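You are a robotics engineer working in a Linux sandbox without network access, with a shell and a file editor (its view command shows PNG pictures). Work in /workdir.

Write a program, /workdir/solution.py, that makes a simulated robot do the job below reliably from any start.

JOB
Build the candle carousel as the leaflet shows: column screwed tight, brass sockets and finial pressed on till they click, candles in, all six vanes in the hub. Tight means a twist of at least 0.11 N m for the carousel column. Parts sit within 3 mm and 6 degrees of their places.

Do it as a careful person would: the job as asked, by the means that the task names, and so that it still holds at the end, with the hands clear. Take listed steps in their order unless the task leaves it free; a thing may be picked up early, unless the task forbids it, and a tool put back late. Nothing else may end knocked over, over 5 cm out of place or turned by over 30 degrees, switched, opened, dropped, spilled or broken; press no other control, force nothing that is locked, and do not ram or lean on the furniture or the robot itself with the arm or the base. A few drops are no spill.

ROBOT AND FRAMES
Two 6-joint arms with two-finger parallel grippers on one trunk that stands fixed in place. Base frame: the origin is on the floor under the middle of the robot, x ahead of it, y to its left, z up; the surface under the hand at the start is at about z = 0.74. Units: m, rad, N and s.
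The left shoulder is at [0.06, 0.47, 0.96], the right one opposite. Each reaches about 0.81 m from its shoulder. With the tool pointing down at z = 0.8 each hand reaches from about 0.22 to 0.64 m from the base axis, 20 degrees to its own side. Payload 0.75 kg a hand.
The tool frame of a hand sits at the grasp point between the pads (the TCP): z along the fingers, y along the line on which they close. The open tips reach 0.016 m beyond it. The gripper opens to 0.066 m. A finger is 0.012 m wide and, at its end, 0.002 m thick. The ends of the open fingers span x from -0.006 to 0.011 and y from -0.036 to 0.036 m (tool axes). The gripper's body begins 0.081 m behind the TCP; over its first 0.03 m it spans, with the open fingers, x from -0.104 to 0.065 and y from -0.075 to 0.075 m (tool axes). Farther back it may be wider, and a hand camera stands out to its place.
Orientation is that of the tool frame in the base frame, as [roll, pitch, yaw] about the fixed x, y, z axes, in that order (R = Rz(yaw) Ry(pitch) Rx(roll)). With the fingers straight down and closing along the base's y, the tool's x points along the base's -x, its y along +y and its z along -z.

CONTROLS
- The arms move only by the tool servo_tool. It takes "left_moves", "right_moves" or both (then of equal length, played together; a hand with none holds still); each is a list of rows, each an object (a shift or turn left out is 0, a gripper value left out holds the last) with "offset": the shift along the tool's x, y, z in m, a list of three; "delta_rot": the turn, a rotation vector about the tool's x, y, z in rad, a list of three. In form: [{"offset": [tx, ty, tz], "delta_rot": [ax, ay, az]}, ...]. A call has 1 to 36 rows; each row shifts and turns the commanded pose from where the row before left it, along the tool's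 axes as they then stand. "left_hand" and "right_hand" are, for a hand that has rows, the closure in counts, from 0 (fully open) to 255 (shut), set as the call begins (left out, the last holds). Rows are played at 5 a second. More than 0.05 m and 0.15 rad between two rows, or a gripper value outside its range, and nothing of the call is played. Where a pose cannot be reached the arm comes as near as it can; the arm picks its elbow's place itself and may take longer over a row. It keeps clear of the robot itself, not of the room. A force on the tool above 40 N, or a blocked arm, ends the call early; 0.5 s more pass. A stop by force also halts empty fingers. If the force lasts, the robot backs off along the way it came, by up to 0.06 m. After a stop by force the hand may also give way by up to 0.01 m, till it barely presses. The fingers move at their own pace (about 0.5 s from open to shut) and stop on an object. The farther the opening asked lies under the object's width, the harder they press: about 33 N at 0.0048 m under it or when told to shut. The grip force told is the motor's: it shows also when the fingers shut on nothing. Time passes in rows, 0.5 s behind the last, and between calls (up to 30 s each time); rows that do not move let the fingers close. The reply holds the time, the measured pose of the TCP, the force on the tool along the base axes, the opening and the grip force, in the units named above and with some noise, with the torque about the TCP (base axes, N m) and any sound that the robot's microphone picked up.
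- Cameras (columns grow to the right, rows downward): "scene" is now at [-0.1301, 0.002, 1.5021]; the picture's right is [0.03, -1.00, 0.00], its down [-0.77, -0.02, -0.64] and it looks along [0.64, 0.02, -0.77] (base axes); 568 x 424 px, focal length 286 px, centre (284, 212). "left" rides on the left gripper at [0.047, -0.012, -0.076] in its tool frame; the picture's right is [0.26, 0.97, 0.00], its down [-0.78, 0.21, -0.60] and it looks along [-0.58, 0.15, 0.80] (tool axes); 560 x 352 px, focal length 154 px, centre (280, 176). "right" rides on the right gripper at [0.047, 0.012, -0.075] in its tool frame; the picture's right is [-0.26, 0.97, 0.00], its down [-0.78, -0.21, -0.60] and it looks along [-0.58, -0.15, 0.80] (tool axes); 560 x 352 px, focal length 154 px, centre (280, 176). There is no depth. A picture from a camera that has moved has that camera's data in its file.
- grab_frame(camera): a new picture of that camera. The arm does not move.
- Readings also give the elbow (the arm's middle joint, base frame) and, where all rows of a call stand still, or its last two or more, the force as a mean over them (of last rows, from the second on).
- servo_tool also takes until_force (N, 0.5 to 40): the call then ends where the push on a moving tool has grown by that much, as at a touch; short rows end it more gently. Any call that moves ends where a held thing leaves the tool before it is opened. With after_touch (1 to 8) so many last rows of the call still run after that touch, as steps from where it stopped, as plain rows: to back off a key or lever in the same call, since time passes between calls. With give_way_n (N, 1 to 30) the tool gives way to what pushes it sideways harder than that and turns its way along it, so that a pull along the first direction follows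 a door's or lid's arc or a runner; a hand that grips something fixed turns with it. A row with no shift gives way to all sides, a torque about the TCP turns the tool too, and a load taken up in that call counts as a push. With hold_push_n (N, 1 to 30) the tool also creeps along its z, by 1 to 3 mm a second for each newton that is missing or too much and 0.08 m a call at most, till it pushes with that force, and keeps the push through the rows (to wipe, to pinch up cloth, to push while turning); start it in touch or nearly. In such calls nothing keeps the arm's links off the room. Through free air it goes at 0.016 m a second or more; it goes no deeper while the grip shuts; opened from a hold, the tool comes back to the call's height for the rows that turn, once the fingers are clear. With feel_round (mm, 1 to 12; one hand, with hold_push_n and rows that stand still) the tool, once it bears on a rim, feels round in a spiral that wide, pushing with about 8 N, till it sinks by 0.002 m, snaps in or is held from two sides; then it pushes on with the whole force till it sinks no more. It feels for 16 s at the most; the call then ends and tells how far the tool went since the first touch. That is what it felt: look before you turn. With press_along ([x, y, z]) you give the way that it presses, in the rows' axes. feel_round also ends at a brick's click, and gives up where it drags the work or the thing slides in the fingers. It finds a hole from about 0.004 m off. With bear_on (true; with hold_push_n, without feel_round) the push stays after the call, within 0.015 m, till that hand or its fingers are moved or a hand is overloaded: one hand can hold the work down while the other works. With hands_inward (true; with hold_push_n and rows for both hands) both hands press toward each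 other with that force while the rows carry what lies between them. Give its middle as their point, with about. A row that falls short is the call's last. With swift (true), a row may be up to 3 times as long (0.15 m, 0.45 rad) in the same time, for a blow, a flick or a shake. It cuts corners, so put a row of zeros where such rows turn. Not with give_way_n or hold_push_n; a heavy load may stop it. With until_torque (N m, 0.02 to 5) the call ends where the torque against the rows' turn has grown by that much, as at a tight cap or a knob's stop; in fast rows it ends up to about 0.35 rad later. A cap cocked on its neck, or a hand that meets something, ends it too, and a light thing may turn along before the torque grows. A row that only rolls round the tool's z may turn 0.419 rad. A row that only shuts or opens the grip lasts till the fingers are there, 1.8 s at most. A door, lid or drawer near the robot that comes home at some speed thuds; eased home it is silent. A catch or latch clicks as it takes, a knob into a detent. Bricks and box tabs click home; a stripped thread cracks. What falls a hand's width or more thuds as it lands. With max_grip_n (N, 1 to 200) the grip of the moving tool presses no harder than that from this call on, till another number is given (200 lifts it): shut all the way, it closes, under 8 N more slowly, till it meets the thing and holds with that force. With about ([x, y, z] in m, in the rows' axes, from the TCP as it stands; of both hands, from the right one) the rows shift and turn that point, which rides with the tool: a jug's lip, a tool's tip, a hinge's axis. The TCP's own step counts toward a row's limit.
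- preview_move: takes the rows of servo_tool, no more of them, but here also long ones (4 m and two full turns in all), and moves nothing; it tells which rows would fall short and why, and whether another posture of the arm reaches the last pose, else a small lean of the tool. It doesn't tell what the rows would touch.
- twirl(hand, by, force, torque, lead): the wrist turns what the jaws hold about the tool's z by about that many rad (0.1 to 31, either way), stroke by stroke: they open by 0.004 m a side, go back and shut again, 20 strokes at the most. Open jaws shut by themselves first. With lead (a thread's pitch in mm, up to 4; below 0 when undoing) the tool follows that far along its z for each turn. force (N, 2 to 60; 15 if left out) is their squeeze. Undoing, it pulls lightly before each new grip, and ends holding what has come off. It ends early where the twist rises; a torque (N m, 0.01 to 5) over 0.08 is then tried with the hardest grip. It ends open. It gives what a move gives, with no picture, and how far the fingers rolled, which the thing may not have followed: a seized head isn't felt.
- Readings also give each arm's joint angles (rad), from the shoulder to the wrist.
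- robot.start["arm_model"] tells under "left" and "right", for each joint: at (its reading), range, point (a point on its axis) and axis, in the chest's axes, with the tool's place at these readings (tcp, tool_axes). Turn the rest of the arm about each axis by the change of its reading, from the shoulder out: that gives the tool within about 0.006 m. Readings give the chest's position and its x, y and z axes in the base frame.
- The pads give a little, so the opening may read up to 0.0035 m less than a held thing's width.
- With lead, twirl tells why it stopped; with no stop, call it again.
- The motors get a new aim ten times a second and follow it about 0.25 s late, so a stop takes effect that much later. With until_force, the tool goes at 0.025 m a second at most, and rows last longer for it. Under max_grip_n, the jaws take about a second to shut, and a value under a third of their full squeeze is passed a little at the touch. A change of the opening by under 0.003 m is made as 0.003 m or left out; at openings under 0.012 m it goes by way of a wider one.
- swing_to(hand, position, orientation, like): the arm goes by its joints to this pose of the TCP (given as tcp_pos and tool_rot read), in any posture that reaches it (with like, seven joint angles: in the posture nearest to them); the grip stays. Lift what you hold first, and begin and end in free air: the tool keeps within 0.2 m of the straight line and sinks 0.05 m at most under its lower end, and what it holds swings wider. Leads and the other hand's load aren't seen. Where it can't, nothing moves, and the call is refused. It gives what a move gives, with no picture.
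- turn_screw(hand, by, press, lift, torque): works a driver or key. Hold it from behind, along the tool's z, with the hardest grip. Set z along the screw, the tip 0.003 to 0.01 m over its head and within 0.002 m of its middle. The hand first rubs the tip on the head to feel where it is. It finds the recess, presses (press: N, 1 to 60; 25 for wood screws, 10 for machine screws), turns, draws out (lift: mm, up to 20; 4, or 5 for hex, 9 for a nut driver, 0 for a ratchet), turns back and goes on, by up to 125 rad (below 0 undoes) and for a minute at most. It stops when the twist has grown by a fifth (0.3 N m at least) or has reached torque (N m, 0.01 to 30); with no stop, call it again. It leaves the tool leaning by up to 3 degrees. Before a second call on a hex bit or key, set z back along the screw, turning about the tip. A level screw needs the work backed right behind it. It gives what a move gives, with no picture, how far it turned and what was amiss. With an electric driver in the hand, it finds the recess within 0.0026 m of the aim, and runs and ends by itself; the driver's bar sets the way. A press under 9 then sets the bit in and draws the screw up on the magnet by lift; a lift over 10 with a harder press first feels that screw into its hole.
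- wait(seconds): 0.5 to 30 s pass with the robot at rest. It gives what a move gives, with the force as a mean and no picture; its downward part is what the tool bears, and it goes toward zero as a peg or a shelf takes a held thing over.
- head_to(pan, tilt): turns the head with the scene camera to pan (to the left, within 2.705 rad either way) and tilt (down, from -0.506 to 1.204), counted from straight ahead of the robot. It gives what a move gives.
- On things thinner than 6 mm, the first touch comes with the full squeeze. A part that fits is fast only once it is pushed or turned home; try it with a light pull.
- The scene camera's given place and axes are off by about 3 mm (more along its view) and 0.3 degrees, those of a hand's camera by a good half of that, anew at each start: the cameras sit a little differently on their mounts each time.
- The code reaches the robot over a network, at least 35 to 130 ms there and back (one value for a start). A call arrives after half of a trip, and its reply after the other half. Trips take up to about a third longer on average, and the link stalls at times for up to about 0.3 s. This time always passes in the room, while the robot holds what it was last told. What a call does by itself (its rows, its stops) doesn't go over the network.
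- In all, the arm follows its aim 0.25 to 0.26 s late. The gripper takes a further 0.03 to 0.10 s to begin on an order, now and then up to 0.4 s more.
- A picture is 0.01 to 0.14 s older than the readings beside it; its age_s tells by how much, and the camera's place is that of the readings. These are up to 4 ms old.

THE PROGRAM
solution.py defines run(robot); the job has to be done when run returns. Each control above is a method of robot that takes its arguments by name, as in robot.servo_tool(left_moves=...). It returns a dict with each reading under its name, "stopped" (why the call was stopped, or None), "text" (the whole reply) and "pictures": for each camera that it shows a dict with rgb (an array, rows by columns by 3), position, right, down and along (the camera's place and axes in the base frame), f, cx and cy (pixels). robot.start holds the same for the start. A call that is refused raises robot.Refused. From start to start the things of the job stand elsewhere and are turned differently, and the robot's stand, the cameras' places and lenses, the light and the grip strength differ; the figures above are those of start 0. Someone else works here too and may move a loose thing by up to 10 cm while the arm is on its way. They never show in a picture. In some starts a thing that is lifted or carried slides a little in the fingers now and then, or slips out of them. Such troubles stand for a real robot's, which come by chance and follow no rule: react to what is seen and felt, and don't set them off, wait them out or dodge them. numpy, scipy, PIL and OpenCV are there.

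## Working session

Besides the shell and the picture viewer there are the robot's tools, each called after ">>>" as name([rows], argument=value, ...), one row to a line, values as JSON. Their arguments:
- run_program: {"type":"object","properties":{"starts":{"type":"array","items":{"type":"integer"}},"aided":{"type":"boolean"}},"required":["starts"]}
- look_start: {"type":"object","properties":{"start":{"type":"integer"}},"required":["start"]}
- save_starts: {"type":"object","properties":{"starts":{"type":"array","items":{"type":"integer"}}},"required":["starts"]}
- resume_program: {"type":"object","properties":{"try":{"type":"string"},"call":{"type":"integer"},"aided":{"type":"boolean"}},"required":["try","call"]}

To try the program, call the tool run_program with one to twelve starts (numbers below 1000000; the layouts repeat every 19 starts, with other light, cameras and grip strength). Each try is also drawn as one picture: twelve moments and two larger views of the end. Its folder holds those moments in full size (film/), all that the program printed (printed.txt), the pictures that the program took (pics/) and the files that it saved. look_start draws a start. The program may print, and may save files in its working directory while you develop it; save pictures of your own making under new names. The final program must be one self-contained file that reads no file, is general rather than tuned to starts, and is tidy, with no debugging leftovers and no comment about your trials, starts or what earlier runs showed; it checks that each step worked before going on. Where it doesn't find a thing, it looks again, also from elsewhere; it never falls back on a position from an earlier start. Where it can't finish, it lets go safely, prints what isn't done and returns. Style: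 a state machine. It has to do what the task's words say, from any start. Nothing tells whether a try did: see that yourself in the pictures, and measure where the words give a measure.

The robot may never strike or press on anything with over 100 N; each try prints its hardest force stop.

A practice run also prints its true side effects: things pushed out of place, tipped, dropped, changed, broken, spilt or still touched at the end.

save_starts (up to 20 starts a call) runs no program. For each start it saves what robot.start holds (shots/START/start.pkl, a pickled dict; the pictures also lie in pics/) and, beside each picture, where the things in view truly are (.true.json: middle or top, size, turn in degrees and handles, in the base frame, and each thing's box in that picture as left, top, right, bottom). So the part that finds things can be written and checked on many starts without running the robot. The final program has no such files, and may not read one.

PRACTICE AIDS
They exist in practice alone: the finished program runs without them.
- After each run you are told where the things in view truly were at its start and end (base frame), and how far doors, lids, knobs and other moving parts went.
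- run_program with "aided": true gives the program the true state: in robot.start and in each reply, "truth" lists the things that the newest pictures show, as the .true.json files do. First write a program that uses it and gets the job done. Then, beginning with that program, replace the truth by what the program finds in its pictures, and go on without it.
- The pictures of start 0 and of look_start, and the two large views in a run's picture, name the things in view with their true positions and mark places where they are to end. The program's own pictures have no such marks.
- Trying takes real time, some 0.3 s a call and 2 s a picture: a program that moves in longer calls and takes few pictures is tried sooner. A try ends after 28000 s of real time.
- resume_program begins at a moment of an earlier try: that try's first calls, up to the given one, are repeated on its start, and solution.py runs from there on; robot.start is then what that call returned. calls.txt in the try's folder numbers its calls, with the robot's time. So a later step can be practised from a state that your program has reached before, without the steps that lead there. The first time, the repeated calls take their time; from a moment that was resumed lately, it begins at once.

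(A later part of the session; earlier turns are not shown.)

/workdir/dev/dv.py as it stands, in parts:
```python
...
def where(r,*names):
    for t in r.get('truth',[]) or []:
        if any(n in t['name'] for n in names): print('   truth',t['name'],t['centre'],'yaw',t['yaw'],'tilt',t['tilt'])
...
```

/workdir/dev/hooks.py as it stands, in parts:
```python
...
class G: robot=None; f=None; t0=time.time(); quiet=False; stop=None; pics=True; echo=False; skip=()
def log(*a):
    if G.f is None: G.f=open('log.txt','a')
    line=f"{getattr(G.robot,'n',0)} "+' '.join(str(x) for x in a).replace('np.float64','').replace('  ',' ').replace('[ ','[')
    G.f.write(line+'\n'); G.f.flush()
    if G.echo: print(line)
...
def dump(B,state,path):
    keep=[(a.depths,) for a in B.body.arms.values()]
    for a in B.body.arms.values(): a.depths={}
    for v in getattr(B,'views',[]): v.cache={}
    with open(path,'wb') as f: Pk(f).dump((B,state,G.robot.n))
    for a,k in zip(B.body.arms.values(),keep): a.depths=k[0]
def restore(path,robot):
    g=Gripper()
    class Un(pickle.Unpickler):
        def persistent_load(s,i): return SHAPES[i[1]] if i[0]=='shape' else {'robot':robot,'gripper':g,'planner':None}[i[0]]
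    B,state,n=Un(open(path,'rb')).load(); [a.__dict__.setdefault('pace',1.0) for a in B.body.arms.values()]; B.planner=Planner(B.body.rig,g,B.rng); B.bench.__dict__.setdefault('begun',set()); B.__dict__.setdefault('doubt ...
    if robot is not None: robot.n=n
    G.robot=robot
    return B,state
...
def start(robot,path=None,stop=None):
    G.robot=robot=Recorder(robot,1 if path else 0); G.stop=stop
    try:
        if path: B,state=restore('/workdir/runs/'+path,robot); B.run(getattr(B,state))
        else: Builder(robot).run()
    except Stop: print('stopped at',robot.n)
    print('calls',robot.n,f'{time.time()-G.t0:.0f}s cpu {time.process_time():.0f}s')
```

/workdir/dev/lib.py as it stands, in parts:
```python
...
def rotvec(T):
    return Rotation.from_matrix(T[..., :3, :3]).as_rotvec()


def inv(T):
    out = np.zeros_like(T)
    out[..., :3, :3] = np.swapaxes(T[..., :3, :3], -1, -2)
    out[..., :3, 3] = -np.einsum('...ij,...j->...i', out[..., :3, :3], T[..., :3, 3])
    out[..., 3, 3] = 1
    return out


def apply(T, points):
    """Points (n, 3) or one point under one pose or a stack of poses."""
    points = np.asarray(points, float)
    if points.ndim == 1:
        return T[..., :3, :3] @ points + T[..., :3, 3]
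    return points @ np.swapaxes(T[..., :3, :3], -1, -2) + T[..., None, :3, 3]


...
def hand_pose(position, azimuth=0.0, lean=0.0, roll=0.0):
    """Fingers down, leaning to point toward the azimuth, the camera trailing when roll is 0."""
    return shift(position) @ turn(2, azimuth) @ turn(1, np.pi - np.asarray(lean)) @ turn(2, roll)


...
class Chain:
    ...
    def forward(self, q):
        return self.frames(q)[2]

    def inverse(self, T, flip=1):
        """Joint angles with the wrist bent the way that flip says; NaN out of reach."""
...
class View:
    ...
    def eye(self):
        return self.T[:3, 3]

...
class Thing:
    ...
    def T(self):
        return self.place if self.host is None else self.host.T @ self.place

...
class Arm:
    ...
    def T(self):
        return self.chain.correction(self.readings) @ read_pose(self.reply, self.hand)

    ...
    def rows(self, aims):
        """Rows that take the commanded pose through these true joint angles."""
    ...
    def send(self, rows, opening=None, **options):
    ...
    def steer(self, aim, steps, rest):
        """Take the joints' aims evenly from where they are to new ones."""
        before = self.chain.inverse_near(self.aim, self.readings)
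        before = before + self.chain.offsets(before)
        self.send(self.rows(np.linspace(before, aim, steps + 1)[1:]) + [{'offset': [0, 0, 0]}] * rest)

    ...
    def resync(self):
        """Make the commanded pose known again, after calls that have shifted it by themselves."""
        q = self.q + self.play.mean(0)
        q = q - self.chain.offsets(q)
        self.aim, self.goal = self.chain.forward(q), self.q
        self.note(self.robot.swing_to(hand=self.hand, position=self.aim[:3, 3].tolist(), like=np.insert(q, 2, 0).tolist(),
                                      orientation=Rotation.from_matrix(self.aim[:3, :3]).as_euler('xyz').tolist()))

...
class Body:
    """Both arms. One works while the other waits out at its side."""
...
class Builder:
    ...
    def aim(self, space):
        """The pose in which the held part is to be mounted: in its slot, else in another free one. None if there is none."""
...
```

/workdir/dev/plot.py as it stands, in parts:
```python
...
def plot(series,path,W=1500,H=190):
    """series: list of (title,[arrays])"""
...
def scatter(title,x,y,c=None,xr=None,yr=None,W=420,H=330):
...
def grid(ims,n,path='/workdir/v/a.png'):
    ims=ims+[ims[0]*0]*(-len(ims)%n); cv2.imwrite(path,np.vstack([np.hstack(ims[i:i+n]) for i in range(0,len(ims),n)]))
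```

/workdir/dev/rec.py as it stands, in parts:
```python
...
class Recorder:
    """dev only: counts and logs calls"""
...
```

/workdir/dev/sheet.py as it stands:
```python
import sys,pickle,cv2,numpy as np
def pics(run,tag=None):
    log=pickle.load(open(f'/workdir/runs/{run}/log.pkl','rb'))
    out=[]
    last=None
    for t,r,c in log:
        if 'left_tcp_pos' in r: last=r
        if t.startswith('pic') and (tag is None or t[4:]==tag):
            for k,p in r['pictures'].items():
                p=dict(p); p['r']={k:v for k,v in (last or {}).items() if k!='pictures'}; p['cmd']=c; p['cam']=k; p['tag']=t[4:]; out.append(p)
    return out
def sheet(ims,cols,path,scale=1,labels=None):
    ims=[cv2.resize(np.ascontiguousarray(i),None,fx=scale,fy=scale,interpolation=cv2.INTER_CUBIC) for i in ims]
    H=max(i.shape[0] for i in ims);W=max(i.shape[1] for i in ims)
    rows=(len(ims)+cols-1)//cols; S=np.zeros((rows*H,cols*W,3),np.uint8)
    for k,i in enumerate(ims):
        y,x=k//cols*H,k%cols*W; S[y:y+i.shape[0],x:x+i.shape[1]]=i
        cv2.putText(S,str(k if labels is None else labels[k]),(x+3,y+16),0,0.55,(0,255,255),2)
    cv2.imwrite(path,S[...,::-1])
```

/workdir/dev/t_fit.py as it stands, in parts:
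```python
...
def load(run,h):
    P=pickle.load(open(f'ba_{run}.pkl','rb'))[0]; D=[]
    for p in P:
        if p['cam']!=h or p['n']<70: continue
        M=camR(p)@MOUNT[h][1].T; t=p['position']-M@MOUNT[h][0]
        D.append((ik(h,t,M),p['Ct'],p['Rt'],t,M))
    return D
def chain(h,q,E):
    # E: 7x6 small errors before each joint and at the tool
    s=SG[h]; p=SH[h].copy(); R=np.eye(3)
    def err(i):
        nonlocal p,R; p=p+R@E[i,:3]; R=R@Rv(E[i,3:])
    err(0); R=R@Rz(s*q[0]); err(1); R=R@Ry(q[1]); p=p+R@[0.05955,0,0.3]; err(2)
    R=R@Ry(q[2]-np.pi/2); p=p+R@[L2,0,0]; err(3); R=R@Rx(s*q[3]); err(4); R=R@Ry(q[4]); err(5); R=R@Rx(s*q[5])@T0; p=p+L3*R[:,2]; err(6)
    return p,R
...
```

View /workdir/v/a.png

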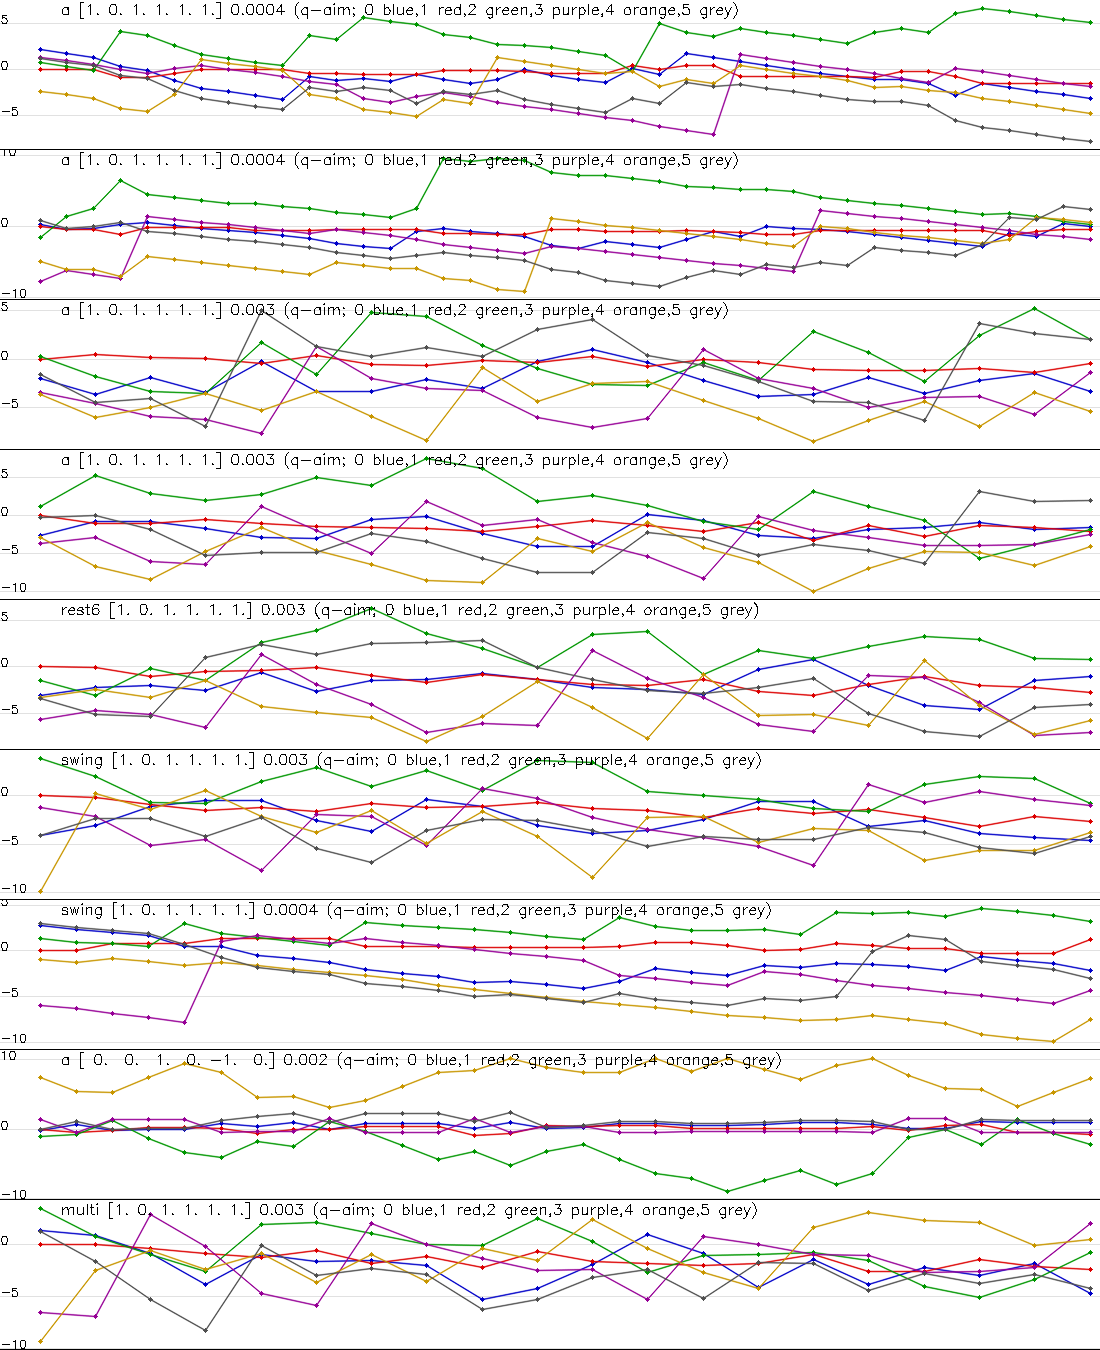

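```bash
cd /workdir/dev; cat > ../solution.py <<'E'
import sys; sys.path.insert(0,'/workdir/dev')
from hooks import *
def run(robot):
    G.robot=robot=Recorder(robot,0); body=Body(robot,np.random.default_rng(0)); arm=body.arms['right']; out=[]
    arm.resync(); home=arm.chain.inverse(hand_pose([.46,-.25,1.0],.5,0.05)); Z=[{'offset':[0,0,0]}]
    arm.send(arm.rows(home[None])+Z*2)
    rec=lambda q:np.r_[q,arm.q,arm.readings,arm.force,arm.T[:3,3]-arm.aim[:3,3],rotvec(arm.T@inv(arm.aim)),arm.reply['t'],arm.reply['right_wrist_torque']]
    for j,n,s in [(2,45,.001),(4,40,.001),(1,45,.0015),(0,25,.0007)]:
        L=[]
        for k in list(range(n))+list(range(n,0,-1)):
            q=home+np.eye(6)[j]*k*s*(-1 if j==1 else 1); arm.send(arm.rows(q[None])+Z*2); L.append(rec(q))
        out.append((f'j{j}',np.array(L)))
    for D,n in [([8,-50,-25,14,14,14],1),([16,-60,-40,30,30,30],1),([16,-60,-40,30,30,30],2),([0,-55,0,0,0,0],1)]:
        D=np.array(D)/1000; L=[]
        for k in range(14):
            arm.send(arm.rows((home+D)[None])+Z*2+arm.rows(home+np.linspace(1,0,n+1)[1:,None]*D)+Z*2); L.append(rec(home))
        out.append((f'stroke {D} {n}',np.array(L)))
    pickle.dump(out,open('out.pkl','wb'))
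E
```

```text
(no output)
```

>>> run_program(starts=[21], aided=true)

```text
start 21: the program ran to its end; ended at 467 s after 368 calls; force stops 0; side effects: none; picture: runs/041_start21/film.png
truly, at the start (base frame, m): carousel foot middle [0.503, 0.044, 0.766], turned -90.0 degrees; chime candle middle [0.342, -0.285, 0.79], turned -90.0 degrees; chime candle middle [0.412, -0.285, 0.79], turned -90.0 degrees; chime candle middle [0.482, -0.285, 0.79], turned -90.0 degrees; chime candle middle [0.552, -0.286, 0.79], turned -90.0 degrees; fan hub middle [0.327, -0.056, 0.761], turned -5.0 degrees; fan vane middle [0.441, 0.498, 0.746], turned -10.0 degrees; fan vane middle [0.364, 0.29, 0.764], turned 0.0 degrees; fan vane middle [0.303, 0.138, 0.753], turned -37.0 degrees; fan vane middle [0.337, 0.418, 0.753], turned -154.0 degrees; fan vane middle [0.519, 0.289, 0.764], turned 0.0 degrees; fan vane middle [0.519, 0.214, 0.764], turned 0.0 degrees; carousel column middle [0.592, -0.082, 0.764], turned 150.0 degrees; candle socket middle [0.656, -0.231, 0.753], turned -114.0 degrees; candle socket middle [0.293, -0.129, 0.763], turned 177.0 degrees; candle socket middle [0.328, -0.184, 0.763], turned -109.0 degrees
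truly, at the end (base frame, m): carousel foot middle [0.503, 0.044, 0.766], turned -90.0 degrees; chime candle middle [0.342, -0.285, 0.79], turned -90.0 degrees; chime candle middle [0.412, -0.285, 0.79], turned -90.0 degrees; chime candle middle [0.482, -0.285, 0.79], turned -90.0 degrees; chime candle middle [0.552, -0.286, 0.79], turned -90.0 degrees; fan hub middle [0.327, -0.056, 0.761], turned -5.0 degrees; fan vane middle [0.441, 0.498, 0.746], turned -10.0 degrees; fan vane middle [0.364, 0.29, 0.764], turned 0.0 degrees; fan vane middle [0.303, 0.138, 0.753], turned -37.0 degrees; fan vane middle [0.337, 0.418, 0.753], turned -154.0 degrees; fan vane middle [0.519, 0.289, 0.764], turned 0.0 degrees; fan vane middle [0.519, 0.214, 0.764], turned 0.0 degrees; carousel column middle [0.592, -0.082, 0.764], turned 150.0 degrees; candle socket middle [0.656, -0.231, 0.753], turned -114.0 degrees; candle socket middle [0.293, -0.129, 0.763], turned 177.0 degrees; candle socket middle [0.328, -0.184, 0.763], turned -109.0 degrees
```

```bash
cd /workdir/dev; cat > t_servo8.py <<'E'
from plot import *; import pickle,sys
O=pickle.load(open(f'/workdir/runs/{sys.argv[1]}/out.pkl','rb')); S=[]
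for t,L in O:
    lag=1e3*(L[:,:6]-L[:,6:12]); Fr=L[:,18:20]@[.876,.482]; Ft=L[:,18:20]@[-.482,.876]
    if t[0]=='j': j=int(t[1]); S.append((t+' lag fine(blue), raw(red), Fr(green), Fz(purple)',[lag[:,j],1e3*(L[:,j]-L[:,12+j]),Fr if j else 10*Ft,L[:,20]]))
    else: print(t,'lag',lag[1:].mean(0).round(1),'sd',lag[1:].std(0).round(1),'pos sd',(1e3*L[1:,21:24].std(0)).round(2))
plot(S,'/workdir/v/a.png',W=1100,H=240)
E
python3 t_servo8.py 041_start21
```

```text
stroke [ 0.008 -0.05  -0.025  0.014  0.014  0.014] 1 lag [-4.4 -4.   2.3 -1.8 -6.2 -3. ] sd [2.6 2.8 4.8 1.9 5.3 2.2] pos sd [0.76 1.33 1.29]
stroke [ 0.016 -0.06  -0.04   0.03   0.03   0.03 ] 1 lag [-1.1 -9.1  7.3 -1.5 -7.2  1.4] sd [4.7 4.9 7.1 0.9 5.  3.9] pos sd [1.77 1.65 1.6 ]
stroke [ 0.016 -0.06  -0.04   0.03   0.03   0.03 ] 2 lag [-1.5 -3.   1.6 -2.4 -7.8 -0.1] sd [3.2 4.3 7.  1.9 4.1 2.4] pos sd [1.09 1.59 1.18]
stroke [ 0.    -0.055  0.     0.     0.     0.   ] 1 lag [ 1.  -5.  -4.9 -0.2 -4.3  2. ] sd [2.2 4.2 4.7 1.7 4.4 2.3] pos sd [0.87 0.8  1.78]
```

View /workdir/v/a.png

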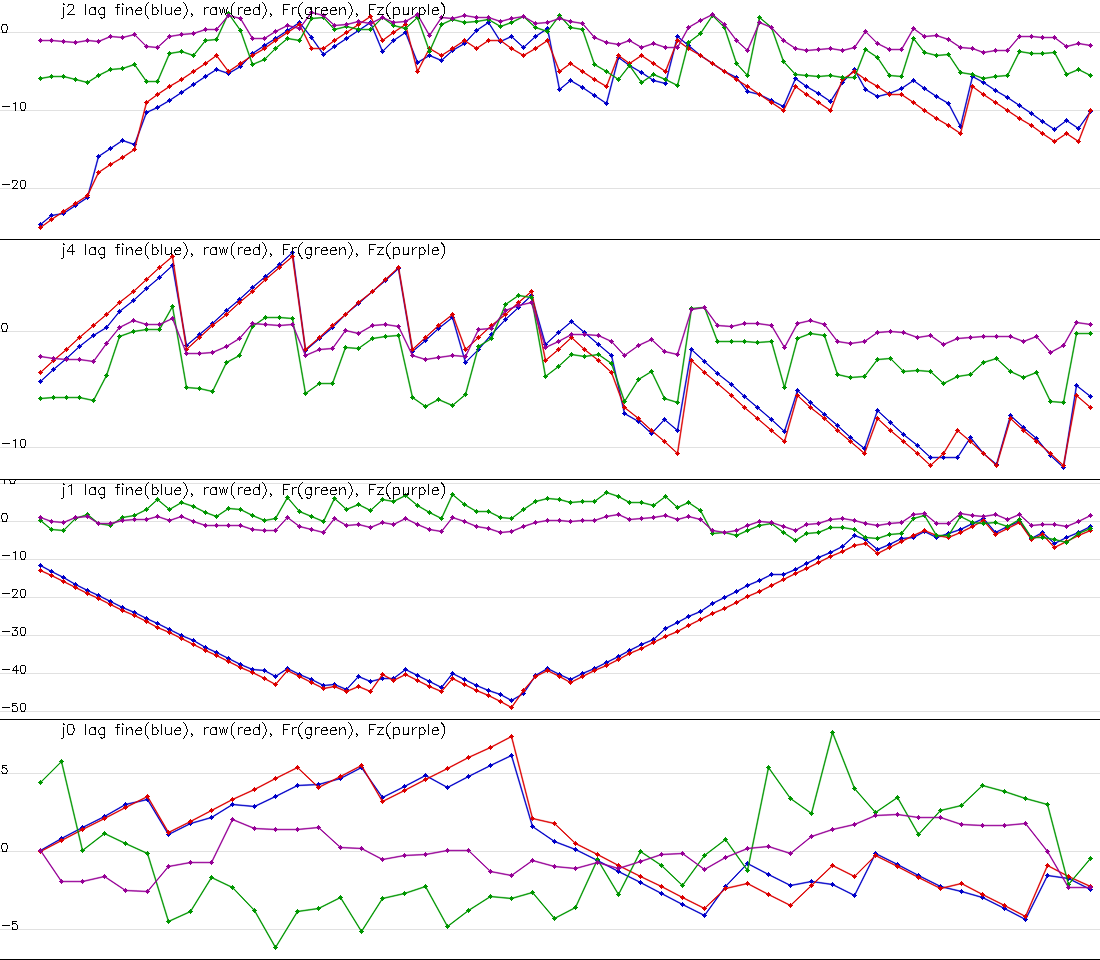

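```bash
cd /workdir/dev; cat > t_servo9.py <<'E'
from plot import *; import pickle,sys
np.set_printoptions(linewidth=200,suppress=True)
O=pickle.load(open(f'/workdir/runs/{sys.argv[1]}/out.pkl','rb')); S=[]
for t,L in O:
    if t[0]=='s': print(t); print((1e3*L[:,21:27]).T.round(1)); print(np.diff(L[:,27]).round(1))
t,L=O[1]; print(np.c_[1e3*(L[:,6:12]-L[0,6:12]),L[:,18:21],L[:,28:]*10][:26].round(1))
E
python3 t_servo9.py 041_start21
```

```text
stroke [ 0.008 -0.05  -0.025  0.014  0.014  0.014] 1
[[ 0.5 -1.2 -1.2 -2.6 -2.1 -0.4 -1.1 -0.8 -2.1 -2.3 -0.6 -2.3 -2.8 -1.8]
 [ 0.3  1.5  2.  -0.2  2.   2.6  1.3  1.   0.2 -0.2  2.7  2.2  3.5  4.5]
 [-0.7  0.7 -1.4 -1.6 -2.  -4.5 -1.5 -1.1 -0.9 -0.4 -1.5  0.2  0.6 -1.7]
 [-3.6 -3.3 -2.9 -3.3  1.2 -0.9  2.6 -4.1 -4.5 -3.3 -1.4 -2.3 -1.5 -2.2]
 [ 5.9  9.5  6.3  9.5  9.7  5.1  7.   6.8  7.7  9.5  6.   7.8 10.5  5.5]
 [ 2.1  2.2  2.1 -1.8 -0.6  0.2  0.4  2.1  0.1  0.2  0.2  0.2  2.3  2.1]]
[1.8 1.7 1.8 1.8 1.7 1.8 1.8 1.7 1.8 1.8 1.7 1.8 1.8]
stroke [ 0.016 -0.06  -0.04   0.03   0.03   0.03 ] 1
[[-1.5 -0.7 -2.9 -0.7  0.2 -2.8  0.3  1.5  3.8 -0.6  1.7 -0.7  1.7  0.7]
 [ 3.7  3.7  2.8  1.9  2.9  0.5  1.  -1.1 -0.7  1.4  1.7  1.5 -1.6 -1.2]
 [-0.6 -1.8 -2.  -0.7 -0.5  1.  -2.2 -3.5 -0.5 -3.8 -4.9 -4.  -2.  -1.1]
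 [-2.2 -3.3 -4.7 -2.3 -3.3 -2.3 -2.3 -3.3 -0.6 -3.1 -3.3 -4.3 -2.3 -3.2]
 [ 5.5  9.5 12.1  7.7  9.5  7.7  7.8  9.5  8.7  5.   9.5  8.9  7.7  7.3]
 [ 2.1  2.2  3.2  4.2  2.2  2.2  0.2  0.2 -0.7  4.1  2.2  2.1  2.2  0.1]]
[1.8 1.8 1.7 1.8 1.7 1.8 1.8 1.7 1.8 1.8 1.7 1.8 1.8]
stroke [ 0.016 -0.06  -0.04   0.03   0.03   0.03 ] 2
[[ 2.7 -0.9 -1.4 -0.9 -1.  -2.7 -2.2 -0.7 -0.4 -0.9 -2.9 -0.2 -1.4 -4.1]
 [-0.9 -1.2 -0.1 -0.7  2.8  2.1  0.5 -0.9  2.5  2.2  2.   0.8 -1.2 -2. ]
 [-1.5 -1.1 -2.6 -2.1 -1.1 -0.1 -2.1 -2.2  1.1  0.3 -1.4 -1.4  0.8 -0.2]
 [ 3.1 -0.6 -2.5 -1.4  2.1 -3.3 -4.3 -4.8  1.3 -5.3 -4.8 -1.6 -3.3 -1.2]
 [ 6.1  8.7 12.2  5.9  7.8  9.4  6.6 12.   5.   8.3 12.  10.3  7.1 11.6]
 [-4.6 -2.7 -0.7  0.3  4.5  1.3  2.2 -0.7  0.5  2.3  2.4  0.5  2.3 -0.5]]
[1.9 2.  2.  1.9 2.  2.  1.9 2.  2.  2.  1.9 2.  2. ]
stroke [ 0.    -0.055  0.     0.     0.     0.   ] 1
[[ -2.7  -2.6  -2.3  -1.6  -2.4  -1.9  -0.7  -0.2  -0.6  -1.5  -1.7  -1.5   0.5  -1.2]
 [ -1.8  -1.8  -1.9  -1.3  -1.6  -1.3  -0.7  -0.7  -0.6   0.2  -0.7  -1.   -3.2  -1.6]
 [ -2.8  -4.7  -2.2  -1.4  -2.4  -1.8  -3.9  -3.7  -3.6  -4.   -6.7  -6.5  -2.2  -6.6]
 [ -8.6 -10.5  -7.6  -5.2  -5.8  -5.9  -7.8  -7.8  -4.8  -2.9  -8.6  -6.7  -1.1 -12.8]
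 [ 12.2  15.7  10.4   6.   13.7  11.3  14.8  14.8  11.9   8.4  12.1  15.4   7.1  17.8]
 [ -1.8  -1.7  -0.8  -0.8  -0.6   2.3   2.3   2.3   2.4   2.4   2.2   0.4  -1.6  -0.8]]
[1.8 1.8 1.7 1.8 1.8 1.7 1.9 1.7 1.8 1.8 1.7 1.8 1.8]
[[ 0.   0.   0.   0.   0.   0.  -4.9 -3.1 -2.2  0.4 -1.4  0.2]
 [ 0.   0.   0.   0.   0.   0.  -5.1 -2.5 -2.4  0.7 -2.2 -0.1]
 [ 0.   0.   0.   0.   0.   0.  -5.  -2.7 -2.4  0.5 -1.7  0. ]
 [ 0.   0.   0.   0.   0.   0.  -5.  -2.8 -2.4  0.5 -1.3  0.3]
 [ 0.   0.   0.   0.   0.   0.  -5.3 -2.8 -2.6  0.7 -1.9  0.1]
 [ 0.  -0.  -0.3 -0.   0.3  0.  -3.4 -1.8 -1.1 -0.1 -0.4  0. ]
 [ 0.   0.   0.   0.   0.   0.  -0.6  0.1  0.4 -0.4  0.3 -0.1]
 [ 0.   0.   0.   0.   0.   0.   0.   0.   0.9 -0.5  0.2  0. ]
 [ 0.   0.   0.   0.   0.   0.  -0.   0.5  0.6 -0.4 -0.1  0.2]
 [ 0.   0.   0.   0.   0.   0.  -0.1  0.5  0.6 -0.8  0.4 -0.2]
 [ 0.   0.   0.   0.   0.   0.   1.9  0.9  1.1 -0.1 -0.5  0.2]
 [-0.6 -1.7  1.8  0.2  7.9 -0.6 -4.2 -2.4 -1.9  1.  -1.4 -0.3]
 [-0.6 -1.7  1.8  0.2  7.9 -0.6 -4.3 -2.6 -1.9  1.3 -1.1 -0.1]
 [-0.4 -1.6  1.6  0.2  8.  -0.4 -4.4 -2.7 -1.8  1.3 -1.4  0.2]
 [-0.6 -1.7  1.8  0.2  7.9 -0.6 -2.1 -1.6 -1.4  1.  -1.   0.2]
 [-0.6 -1.7  1.8  0.2  7.9 -0.6 -1.9 -0.9 -0.6  0.9 -0.9  0.1]
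 [-0.6 -1.7  1.8  0.2  7.9 -0.6  0.3  0.2  0.7  0.5  0.   0.2]
 [-0.6 -1.7  1.8  0.2  7.9 -0.6  1.1  0.5  0.6  0.2 -0.4  0.5]
 [-0.6 -1.7  1.8  0.2  7.9 -0.6  1.   0.6  0.5  0.3 -0.2 -0.4]
 [-0.6 -1.7  1.8  0.2  7.9 -0.6  1.1  0.3  0.6  0.3 -0.4 -0.1]
 [ 0.4 -1.1  0.7 -1.  17.3  0.5 -4.6 -2.8 -2.1  1.4 -1.4  0.1]
 [ 0.2 -1.2  1.  -1.  17.2  0.3 -3.8 -2.4 -1.5  0.5 -0.4  0.1]
 [ 0.4 -1.1  0.7 -1.  17.3  0.5 -3.8 -2.4 -1.5  0.5 -0.3  0.3]
 [ 0.2 -1.2  1.  -1.  17.2  0.3 -1.2 -0.8  0.   0.2  0.6  0. ]
 [ 0.2 -1.2  1.  -1.  17.2  0.3 -1.2 -0.9 -0.2  0.2  0.2  0.2]
 [ 0.2 -1.2  1.  -1.  17.2  0.3 -0.6 -0.3  0.5  0.3  0.1 -0.1]]
```

```bash
cd /workdir/dev; cat > t_servo10.py <<'E'
from plot import *; from hooks import *
import glob
D=pickle.load(open('/tmp/servo.pkl','rb')); A=lambda k:np.array([d[k] for d in D])
B,_=restore(sorted(glob.glob(f'/workdir/runs/038_start21/s/*.pkl'))[0],None); ch=B.body.arms['right'].chain
q0,q,a,a0,run,H=A('q0'),A('q'),A('a'),A('a0'),A('run'),A('h'); x=1e3*(a-q0); dq=1e3*(q-q0)
m=(A('mv')==1)&(A('rows')==3)&(abs(x[:,[0,3,4,5]]).max(1)<2)&(x[:,1]>0)&(A('F')[:,2]<3.5)
qq=q0.copy(); qq[:,1]=q[:,1]; e=1e3*(apply(ch.forward(q),[0,0,.03])-apply(ch.forward(qq),[0,0,.03])); c,s=np.cos(q[:,0]),np.sin(q[:,0]); er=e[:,0]*c+e[:,1]*s; et=e[:,1]*c-e[:,0]*s
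l0=1e3*(a0-q0)[:,1]
for lo,hi in[(-70,-38),(-38,-16),(-16,10)]:
  for a_,b_ in[(0,6),(6,30)]:
    h=m&(l0>lo)&(l0<hi)&(x[:,1]>a_)&(x[:,1]<b_); 
    if h.sum()>5: print(lo,hi,a_,h.sum(),'r',er[h].mean().round(2),er[h].std().round(2),'t',et[h].mean().round(2),et[h].std().round(2),'med',np.median(np.hypot(er,et)[h]).round(2))
for r in np.unique(run):
  for hand in HANDS:
    h=m&(run==r)&(H==hand)
    if h.sum()>15: print(r,hand,h.sum(),'elbow aim',x[h,2].mean().round(1),x[h,2].std().round(1),'dq',dq[h].mean(0).round(1),dq[h].std(0).round(1),'r',er[h].std().round(2),'t',et[h].std().round(2))
sm=(A('mv')==1)&(A('rows')==3)&(abs(dq)[:,:5].max(1)<40)&(A('F')[:,2]<4); lag=1e3*(a-q); I=A('i')
ims=[]
for r,hand in[(21,'right'),(24,'right'),(19,'left')]:
  for j in(1,2,4):
    h=sm&(run==r)&(H==hand)&(abs(dq[:,j])>3.5); ims.append(scatter(f'{r} j{j} lag after vs call',I[h],lag[h,j],dq[h,j]>0))
grid(ims,3)
E
python3 t_servo10.py
```

```text
-70 -38 0 30 r -0.5 1.14 t 0.02 0.33 med 0.86
-70 -38 6 22 r 0.03 1.0 t -0.18 0.24 med 0.52
-38 -16 0 66 r -0.05 0.77 t -0.11 0.38 med 0.57
-38 -16 6 52 r 0.21 0.65 t -0.08 0.46 med 0.56
-16 10 0 205 r 0.22 0.58 t 0.02 0.28 med 0.38
-16 10 6 41 r 0.32 0.51 t -0.06 0.29 med 0.45
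19 left 63 elbow aim -9.2 3.9 dq [-0.1  6.9  0.2  0.2 -1.3 -0.4] [0.7 4.5 3.3 1.8 2.9 2.4] r 0.7 t 0.34
21 right 38 elbow aim -6.8 5.8 dq [-0.4  6.4  1.4  0.3 -1.2 -0.1] [0.8 4.9 3.8 1.9 2.5 1.6] r 0.97 t 0.4
24 right 73 elbow aim -3.3 4.7 dq [ 0.   6.2  1.5 -0.3 -1.3  0. ] [0.7 3.4 3.  1.3 1.9 1.4] r 0.74 t 0.3
27 left 69 elbow aim -7.9 2.2 dq [ 0.4  6.   0.  -1.7 -0.7  0.5] [1.1 3.7 2.7 2.4 2.7 2.1] r 0.61 t 0.34
29 right 43 elbow aim -7.6 2.5 dq [ 0.   9.2 -1.6 -0.1  0.5  0.3] [0.6 4.9 3.3 1.3 3.1 1.8] r 0.77 t 0.33
34 left 68 elbow aim -6.4 2.6 dq [-0.   6.8 -0.2  0.5 -0.4 -0.4] [0.7 4.3 2.7 2.1 3.1 2.4] r 0.5 t 0.27
```

View /workdir/v/a.png

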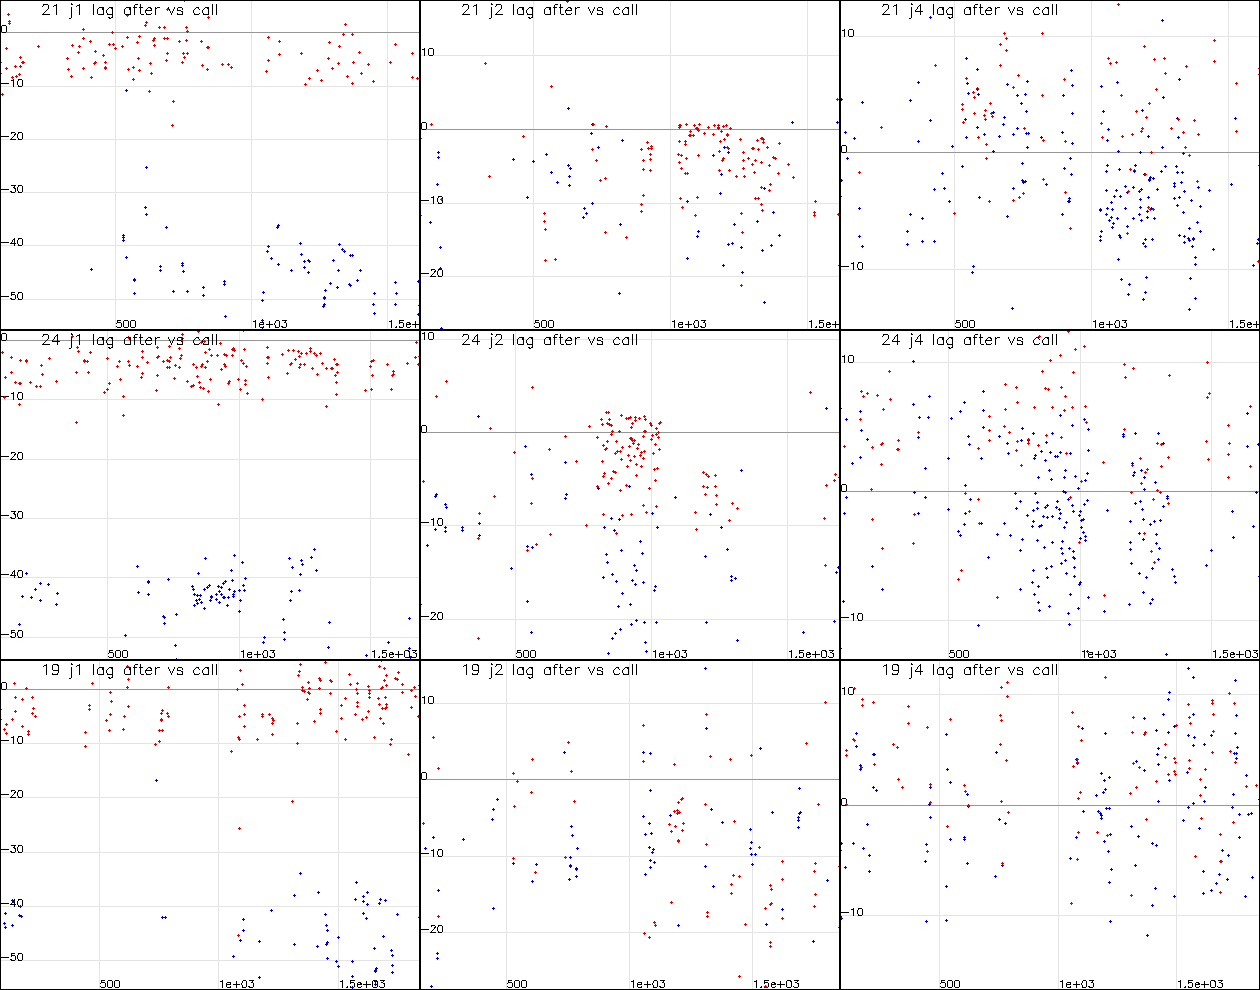

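```bash
cd /workdir/dev; cat > t_servo11.py <<'E'
from plot import *; import pickle
D=pickle.load(open('/tmp/servo.pkl','rb')); A=lambda k:np.array([d[k] for d in D])
c={}
for d in D:
    k=d['run'],d['h']; c[k]=0 if d['n']=='swing_to' else c.get(k,0)+d['mv']; d['since']=c[k]
q0,q,a,run,H,S=A('q0'),A('q'),A('a'),A('run'),A('h'),A('since'); dq=1e3*(q-q0); lag=1e3*(a-q)
sm=(A('mv')==1)&(A('rows')==3)&(abs(dq)[:,:5].max(1)<40)&(A('F')[:,2]<4)
for lo,hi in[(0,80),(80,150),(150,300),(300,600),(600,1000),(1000,9000)]:
    o=[]
    for j in range(6):
        for s in(1,-1):
            h=sm&(S>=lo)&(S<hi)&(s*dq[:,j]>(2.5 if j==0 else 5)); o.append(f'{lag[h,j].mean():.0f}±{lag[h,j].std():.1f}' if h.sum()>8 else '-')
    print(lo,*o)
ims=[]
for j in (2,4):
  h=sm&(abs(dq[:,j])>5)
  ims+=[scatter(f'j{j} lag vs q{k}',q[h,k],lag[h,j],dq[h,j]>0) for k in(2,4,5)]
h=sm&(abs(dq[:,3])>5); ims+=[scatter('j3 lag vs q5',q[h,5],lag[h,3],dq[h,3]>0)]
h=sm&(abs(dq[:,5])>5); ims+=[scatter('j5 lag vs q5',q[h,5],lag[h,5],dq[h,5]>0)]
h=sm&(abs(dq[:,1])>5); ims+=[scatter('j1 lag vs q1',q[h,1],lag[h,1],dq[h,1]>0)]
grid(ims,3)
E
python3 t_servo11.py
```

```text
0 2±1.4 3±13.0 -6±4.2 -45±7.5 -5±8.2 -8±7.7 -1±6.2 -0±7.0 3±5.4 -2±5.4 -2±6.6 -0±7.9
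80 2±1.5 -3±1.4 -5±3.8 -43±6.3 -5±7.4 -6±7.4 1±4.9 0±4.9 1±5.1 -1±4.9 -0±4.4 0±4.4
150 2±1.6 -2±2.2 -6±4.3 -41±7.7 -8±9.0 -5±11.7 -1±5.5 1±4.9 -0±6.5 -2±6.0 -1±5.2 2±5.5
300 1±1.7 -3±1.9 -5±3.3 -44±4.7 -9±8.4 -10±8.8 2±4.7 0±5.7 2±5.3 -1±6.0 -2±4.9 -1±5.8
600 0±2.0 -2±2.4 -3±3.5 -42±7.5 -4±6.5 -11±6.8 -2±5.4 2±5.5 4±4.3 -1±4.8 -2±5.9 -1±4.4
1000 1±2.4 -1±1.7 -4±4.1 -43±4.1 -2±7.2 -9±7.9 2±5.6 2±4.9 3±6.4 -3±4.8 -2±5.2 -1±4.1
```

View /workdir/v/a.png

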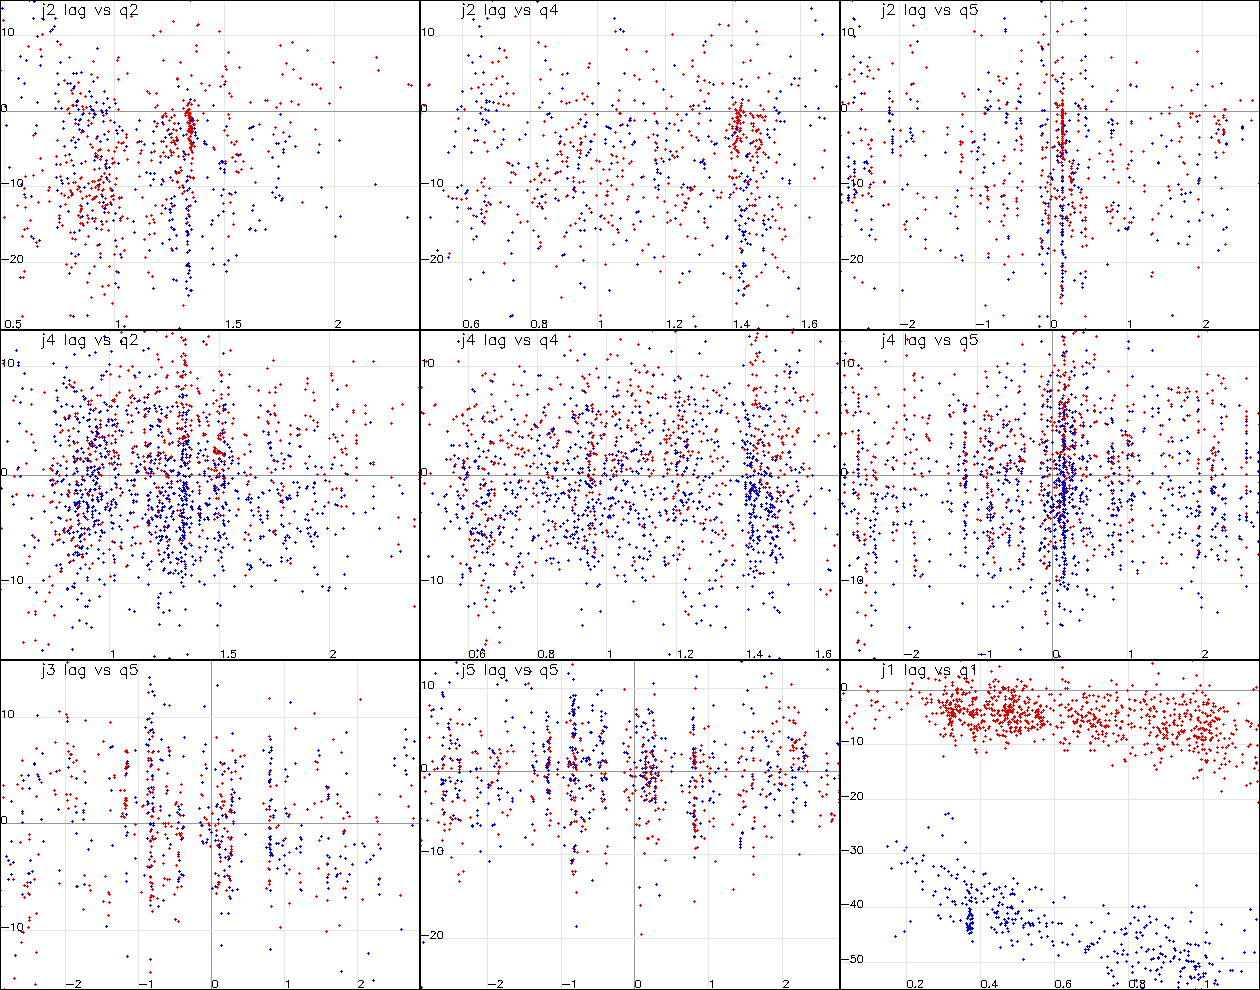

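```bash
cd /workdir/dev; cat > t_servo12.py <<'E'
from plot import *; import pickle
D=pickle.load(open('/tmp/servo.pkl','rb')); A=lambda k:np.array([d[k] for d in D])
q0,q,a,run,H,R,t=A('q0'),A('q'),A('a'),A('run'),A('h'),A('r'),A('t'); dq=1e3*(q-q0); lag=1e3*(a-q)
ok=(A('F')[:,2]<4)&(A('rows')-A('mv')>=2); W=np.arange(1,1500,.5); S=[]; ims=[]
for j in(0,2,3,4,5):
    P=0; X=[];Y=[];Z=[]
    for r,hand in[(21,'right'),(24,'right'),(19,'left'),(29,'right'),(27,'left'),(34,'left')]:
        h=ok&(run==r)&(H==hand)&(abs(dq[:,j])>4)&(abs(lag[:,j])<35); y=lag[h,j]; s=dq[h,j]>0; y=y-np.where(s,y[s].mean(),y[~s].mean())
        P=P+abs(np.exp(1j*W[:,None]*q[h,j])@y)**2/(y@y)/6
        i,k=np.triu_indices(len(y),1); X+=[abs(t[h][i]-t[h][k])]; Y+=[abs(q[h,j][i]-q[h,j][k])]; Z+=[(y[i]-y[k])**2/2]
    X,Y,Z=map(np.concatenate,(X,Y,Z)); S.append((f'j{j}',[P]))
    print(j,'time',[round(Z[(X>a_)&(X<b_)].mean()**.5,1) for a_,b_ in[(0,2),(2,5),(5,12),(12,30),(30,100),(100,300),(300,3000)]].__str__().replace('np.float64',''),'far in time by dq',[round(Z[(X>60)&(Y>a_)&(Y<b_)].mean()**.5,1) for a_,b_ in[(0,.001),(.001,.003),(.003,.01),(.01,.03),(.03,.1),(.1,1)]].__str__().replace('np.float64',''))
plot(S,'/workdir/v/a.png',W=1100,H=130)
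E
python3 t_servo12.py
```

```text
0 time [(2.1), (2.4), (2.5), (2.5), (2.7), (2.7), (2.6)] far in time by dq [(2.4), (2.4), (2.4), (2.5), (2.6), (2.7)]
2 time [(6.6), (7.4), (8.0), (7.9), (8.1), (8.2), (8.2)] far in time by dq [(6.9), (7.0), (7.1), (7.4), (8.0), (8.2)]
3 time [(3.6), (4.0), (4.2), (4.3), (4.2), (4.2), (4.5)] far in time by dq [(3.2), (3.1), (3.3), (3.5), (3.7), (4.3)]
4 time [(4.9), (5.5), (5.6), (5.6), (5.8), (5.8), (6.0)] far in time by dq [(5.6), (5.6), (5.7), (5.8), (5.9), (5.9)]
5 time [(4.1), (4.7), (4.8), (4.7), (4.8), (4.8), (5.1)] far in time by dq [(4.5), (4.3), (4.7), (4.8), (5.1), (5.0)]
```

View /workdir/v/a.png

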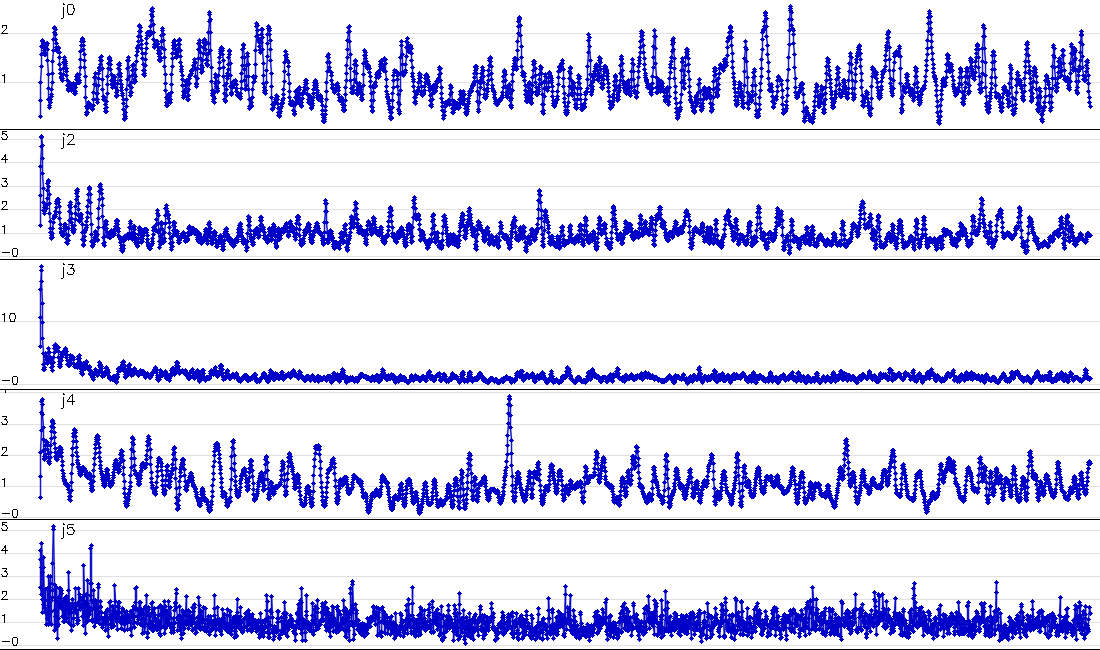

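```bash
cd /workdir/dev; cat > t_servo13.py <<'E'
from plot import *; import pickle
D=pickle.load(open('/tmp/servo.pkl','rb')); A=lambda k:np.array([d[k] for d in D])
q0,q,a,run,H=A('q0'),A('q'),A('a'),A('run'),A('h'); dq=1e3*(q-q0); lag=1e3*(a-q); x=1e3*(a-q0)
ok=(A('F')[:,2]<4)&(A('rows')-A('mv')>=2); g=np.sin(q[:,1]+.2)
for r in np.unique(run):
  for hand in('left','right'):
    o=[]
    for j in range(5):
        for s in(1,-1):
            h=ok&(run==r)&(H==hand)&(s*dq[:,j]>8); o.append(f'{np.median(lag[h,j]+(j==1)*(g[h]-.7)*(6 if s>0 else 28)):5.1f}' if h.sum()>8 else '    -')
    print(r,hand[0],*o)
for j in(1,2):
  for s in(1,-1):
    h=ok&(s*dq[:,j]>8); X=np.c_[np.ones(h.sum()),g[h],np.sin(q[h,1]+q[h,2])]; c=np.linalg.lstsq(X,lag[h,j],rcond=None)[0]; c1=np.linalg.lstsq(X[:,:2],lag[h,j],rcond=None)[0]; print(j,s,c.round(1),(lag[h,j]-X@c).std().round(1),c1.round(1),(lag[h,j]-X[:,:2]@c1).std().round(1))
E
python3 t_servo13.py; cat > ../solution.py <<'E'
import sys; sys.path.insert(0,'/workdir/dev')
from hooks import *
def run(robot):
    G.robot=robot=Recorder(robot,0); rng=np.random.default_rng(int(robot.start['left_tcp_pos'][0]*1e4)); body=Body(robot,rng); arm=body.arms['right']; out=[]
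    arm.resync(); home=arm.chain.inverse(hand_pose([.46,-.25,0.97],.5,0.05)); Z=[{'offset':[0,0,0]}]; mid=np.array([0,-24,-7.5,0,0,0])/1e3
    arm.send(arm.rows(home[None])+Z*2)
    def go(tag,x,n):
        q0=arm.q; arm.steer(q0+x,n,2); out.append((tag,n,x*1e3,(arm.q-q0)*1e3,q0))
    for k in range(110):
        n=[1,3,8][k%3]
        x=mid.copy(); x[1]=-.044+home[1]-.012-arm.q[1]; go('up',x,n)
        for _ in range(2):
            x=mid.copy()
            for j,s in((0,.008),(4,.018)) if rng.random()<.6 else ((2,.02),(3,.018)): x[j]+=s*rng.uniform(.15,1)*np.sign(home[j]-arm.q[j])
            go('nudge',x,n)
        x=mid.copy(); x[1]=.008; x[2]+=rng.choice([-.004,0,.004]); go('sink',x,n)
    pickle.dump(out,open('out.pkl','wb'))
E
```

```text
19 l   3.2  -2.7  -2.9 -43.8  -3.0 -16.2   2.0  -2.1   4.0  -1.7
19 r   2.1  -1.5  -5.8 -43.6  -7.1 -15.2   2.1  -1.7   1.7  -1.8
21 l   3.4  -1.6  -3.8 -43.7   0.5 -12.0   1.5  -1.6   2.5  -3.2
21 r   2.0  -2.2  -4.2 -44.3  -2.4 -13.3   1.9  -2.0   3.2  -2.4
24 l   2.0  -1.9  -5.5 -44.5  -0.5 -12.0   2.8  -1.9   3.3  -3.1
24 r   1.4  -1.9  -5.1 -44.8  -1.3 -15.4   1.1  -2.7   3.9  -2.1
27 l   1.8  -2.1  -5.0 -44.9   1.0 -13.5   4.0   0.1   2.1  -2.3
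27 r   2.7  -3.2  -4.7 -44.4  -2.8 -11.6  -0.6  -0.9  -0.0  -2.8
29 l   2.7  -3.9  -4.6 -42.1   4.1 -14.8   1.0  -1.2   2.0  -4.8
29 r   2.8  -2.4  -5.3 -42.6  -0.6 -12.1   1.9  -2.5   1.5  -3.0
32 l   2.4  -2.5  -4.2 -46.5  -1.2 -14.5   2.8  -1.4   2.3  -1.5
32 r   1.7  -2.1  -6.1 -45.9   1.2 -12.7   2.9  -3.1   2.6  -3.4
34 l   3.0  -2.5  -4.7 -46.1  -0.4 -11.0   1.8  -1.4   1.7  -3.8
34 r   2.2  -2.9  -6.4 -43.8  -1.5 -11.1   3.5  -1.0   1.7  -3.3
1 1 [ 6.9 -8.5 -6.4] 5.7 [ 2.1 -9.8] 5.8
1 -1 [-11.8 -21.  -15.7] 12.8 [-24.6 -22.7] 12.9
2 1 [10.9 -7.7 -8.2] 8.2 [ 4.1 -8.7] 8.3
2 -1 [-6.4  0.1 -7.6] 11.7 [-12.7  -0.8] 11.7
```

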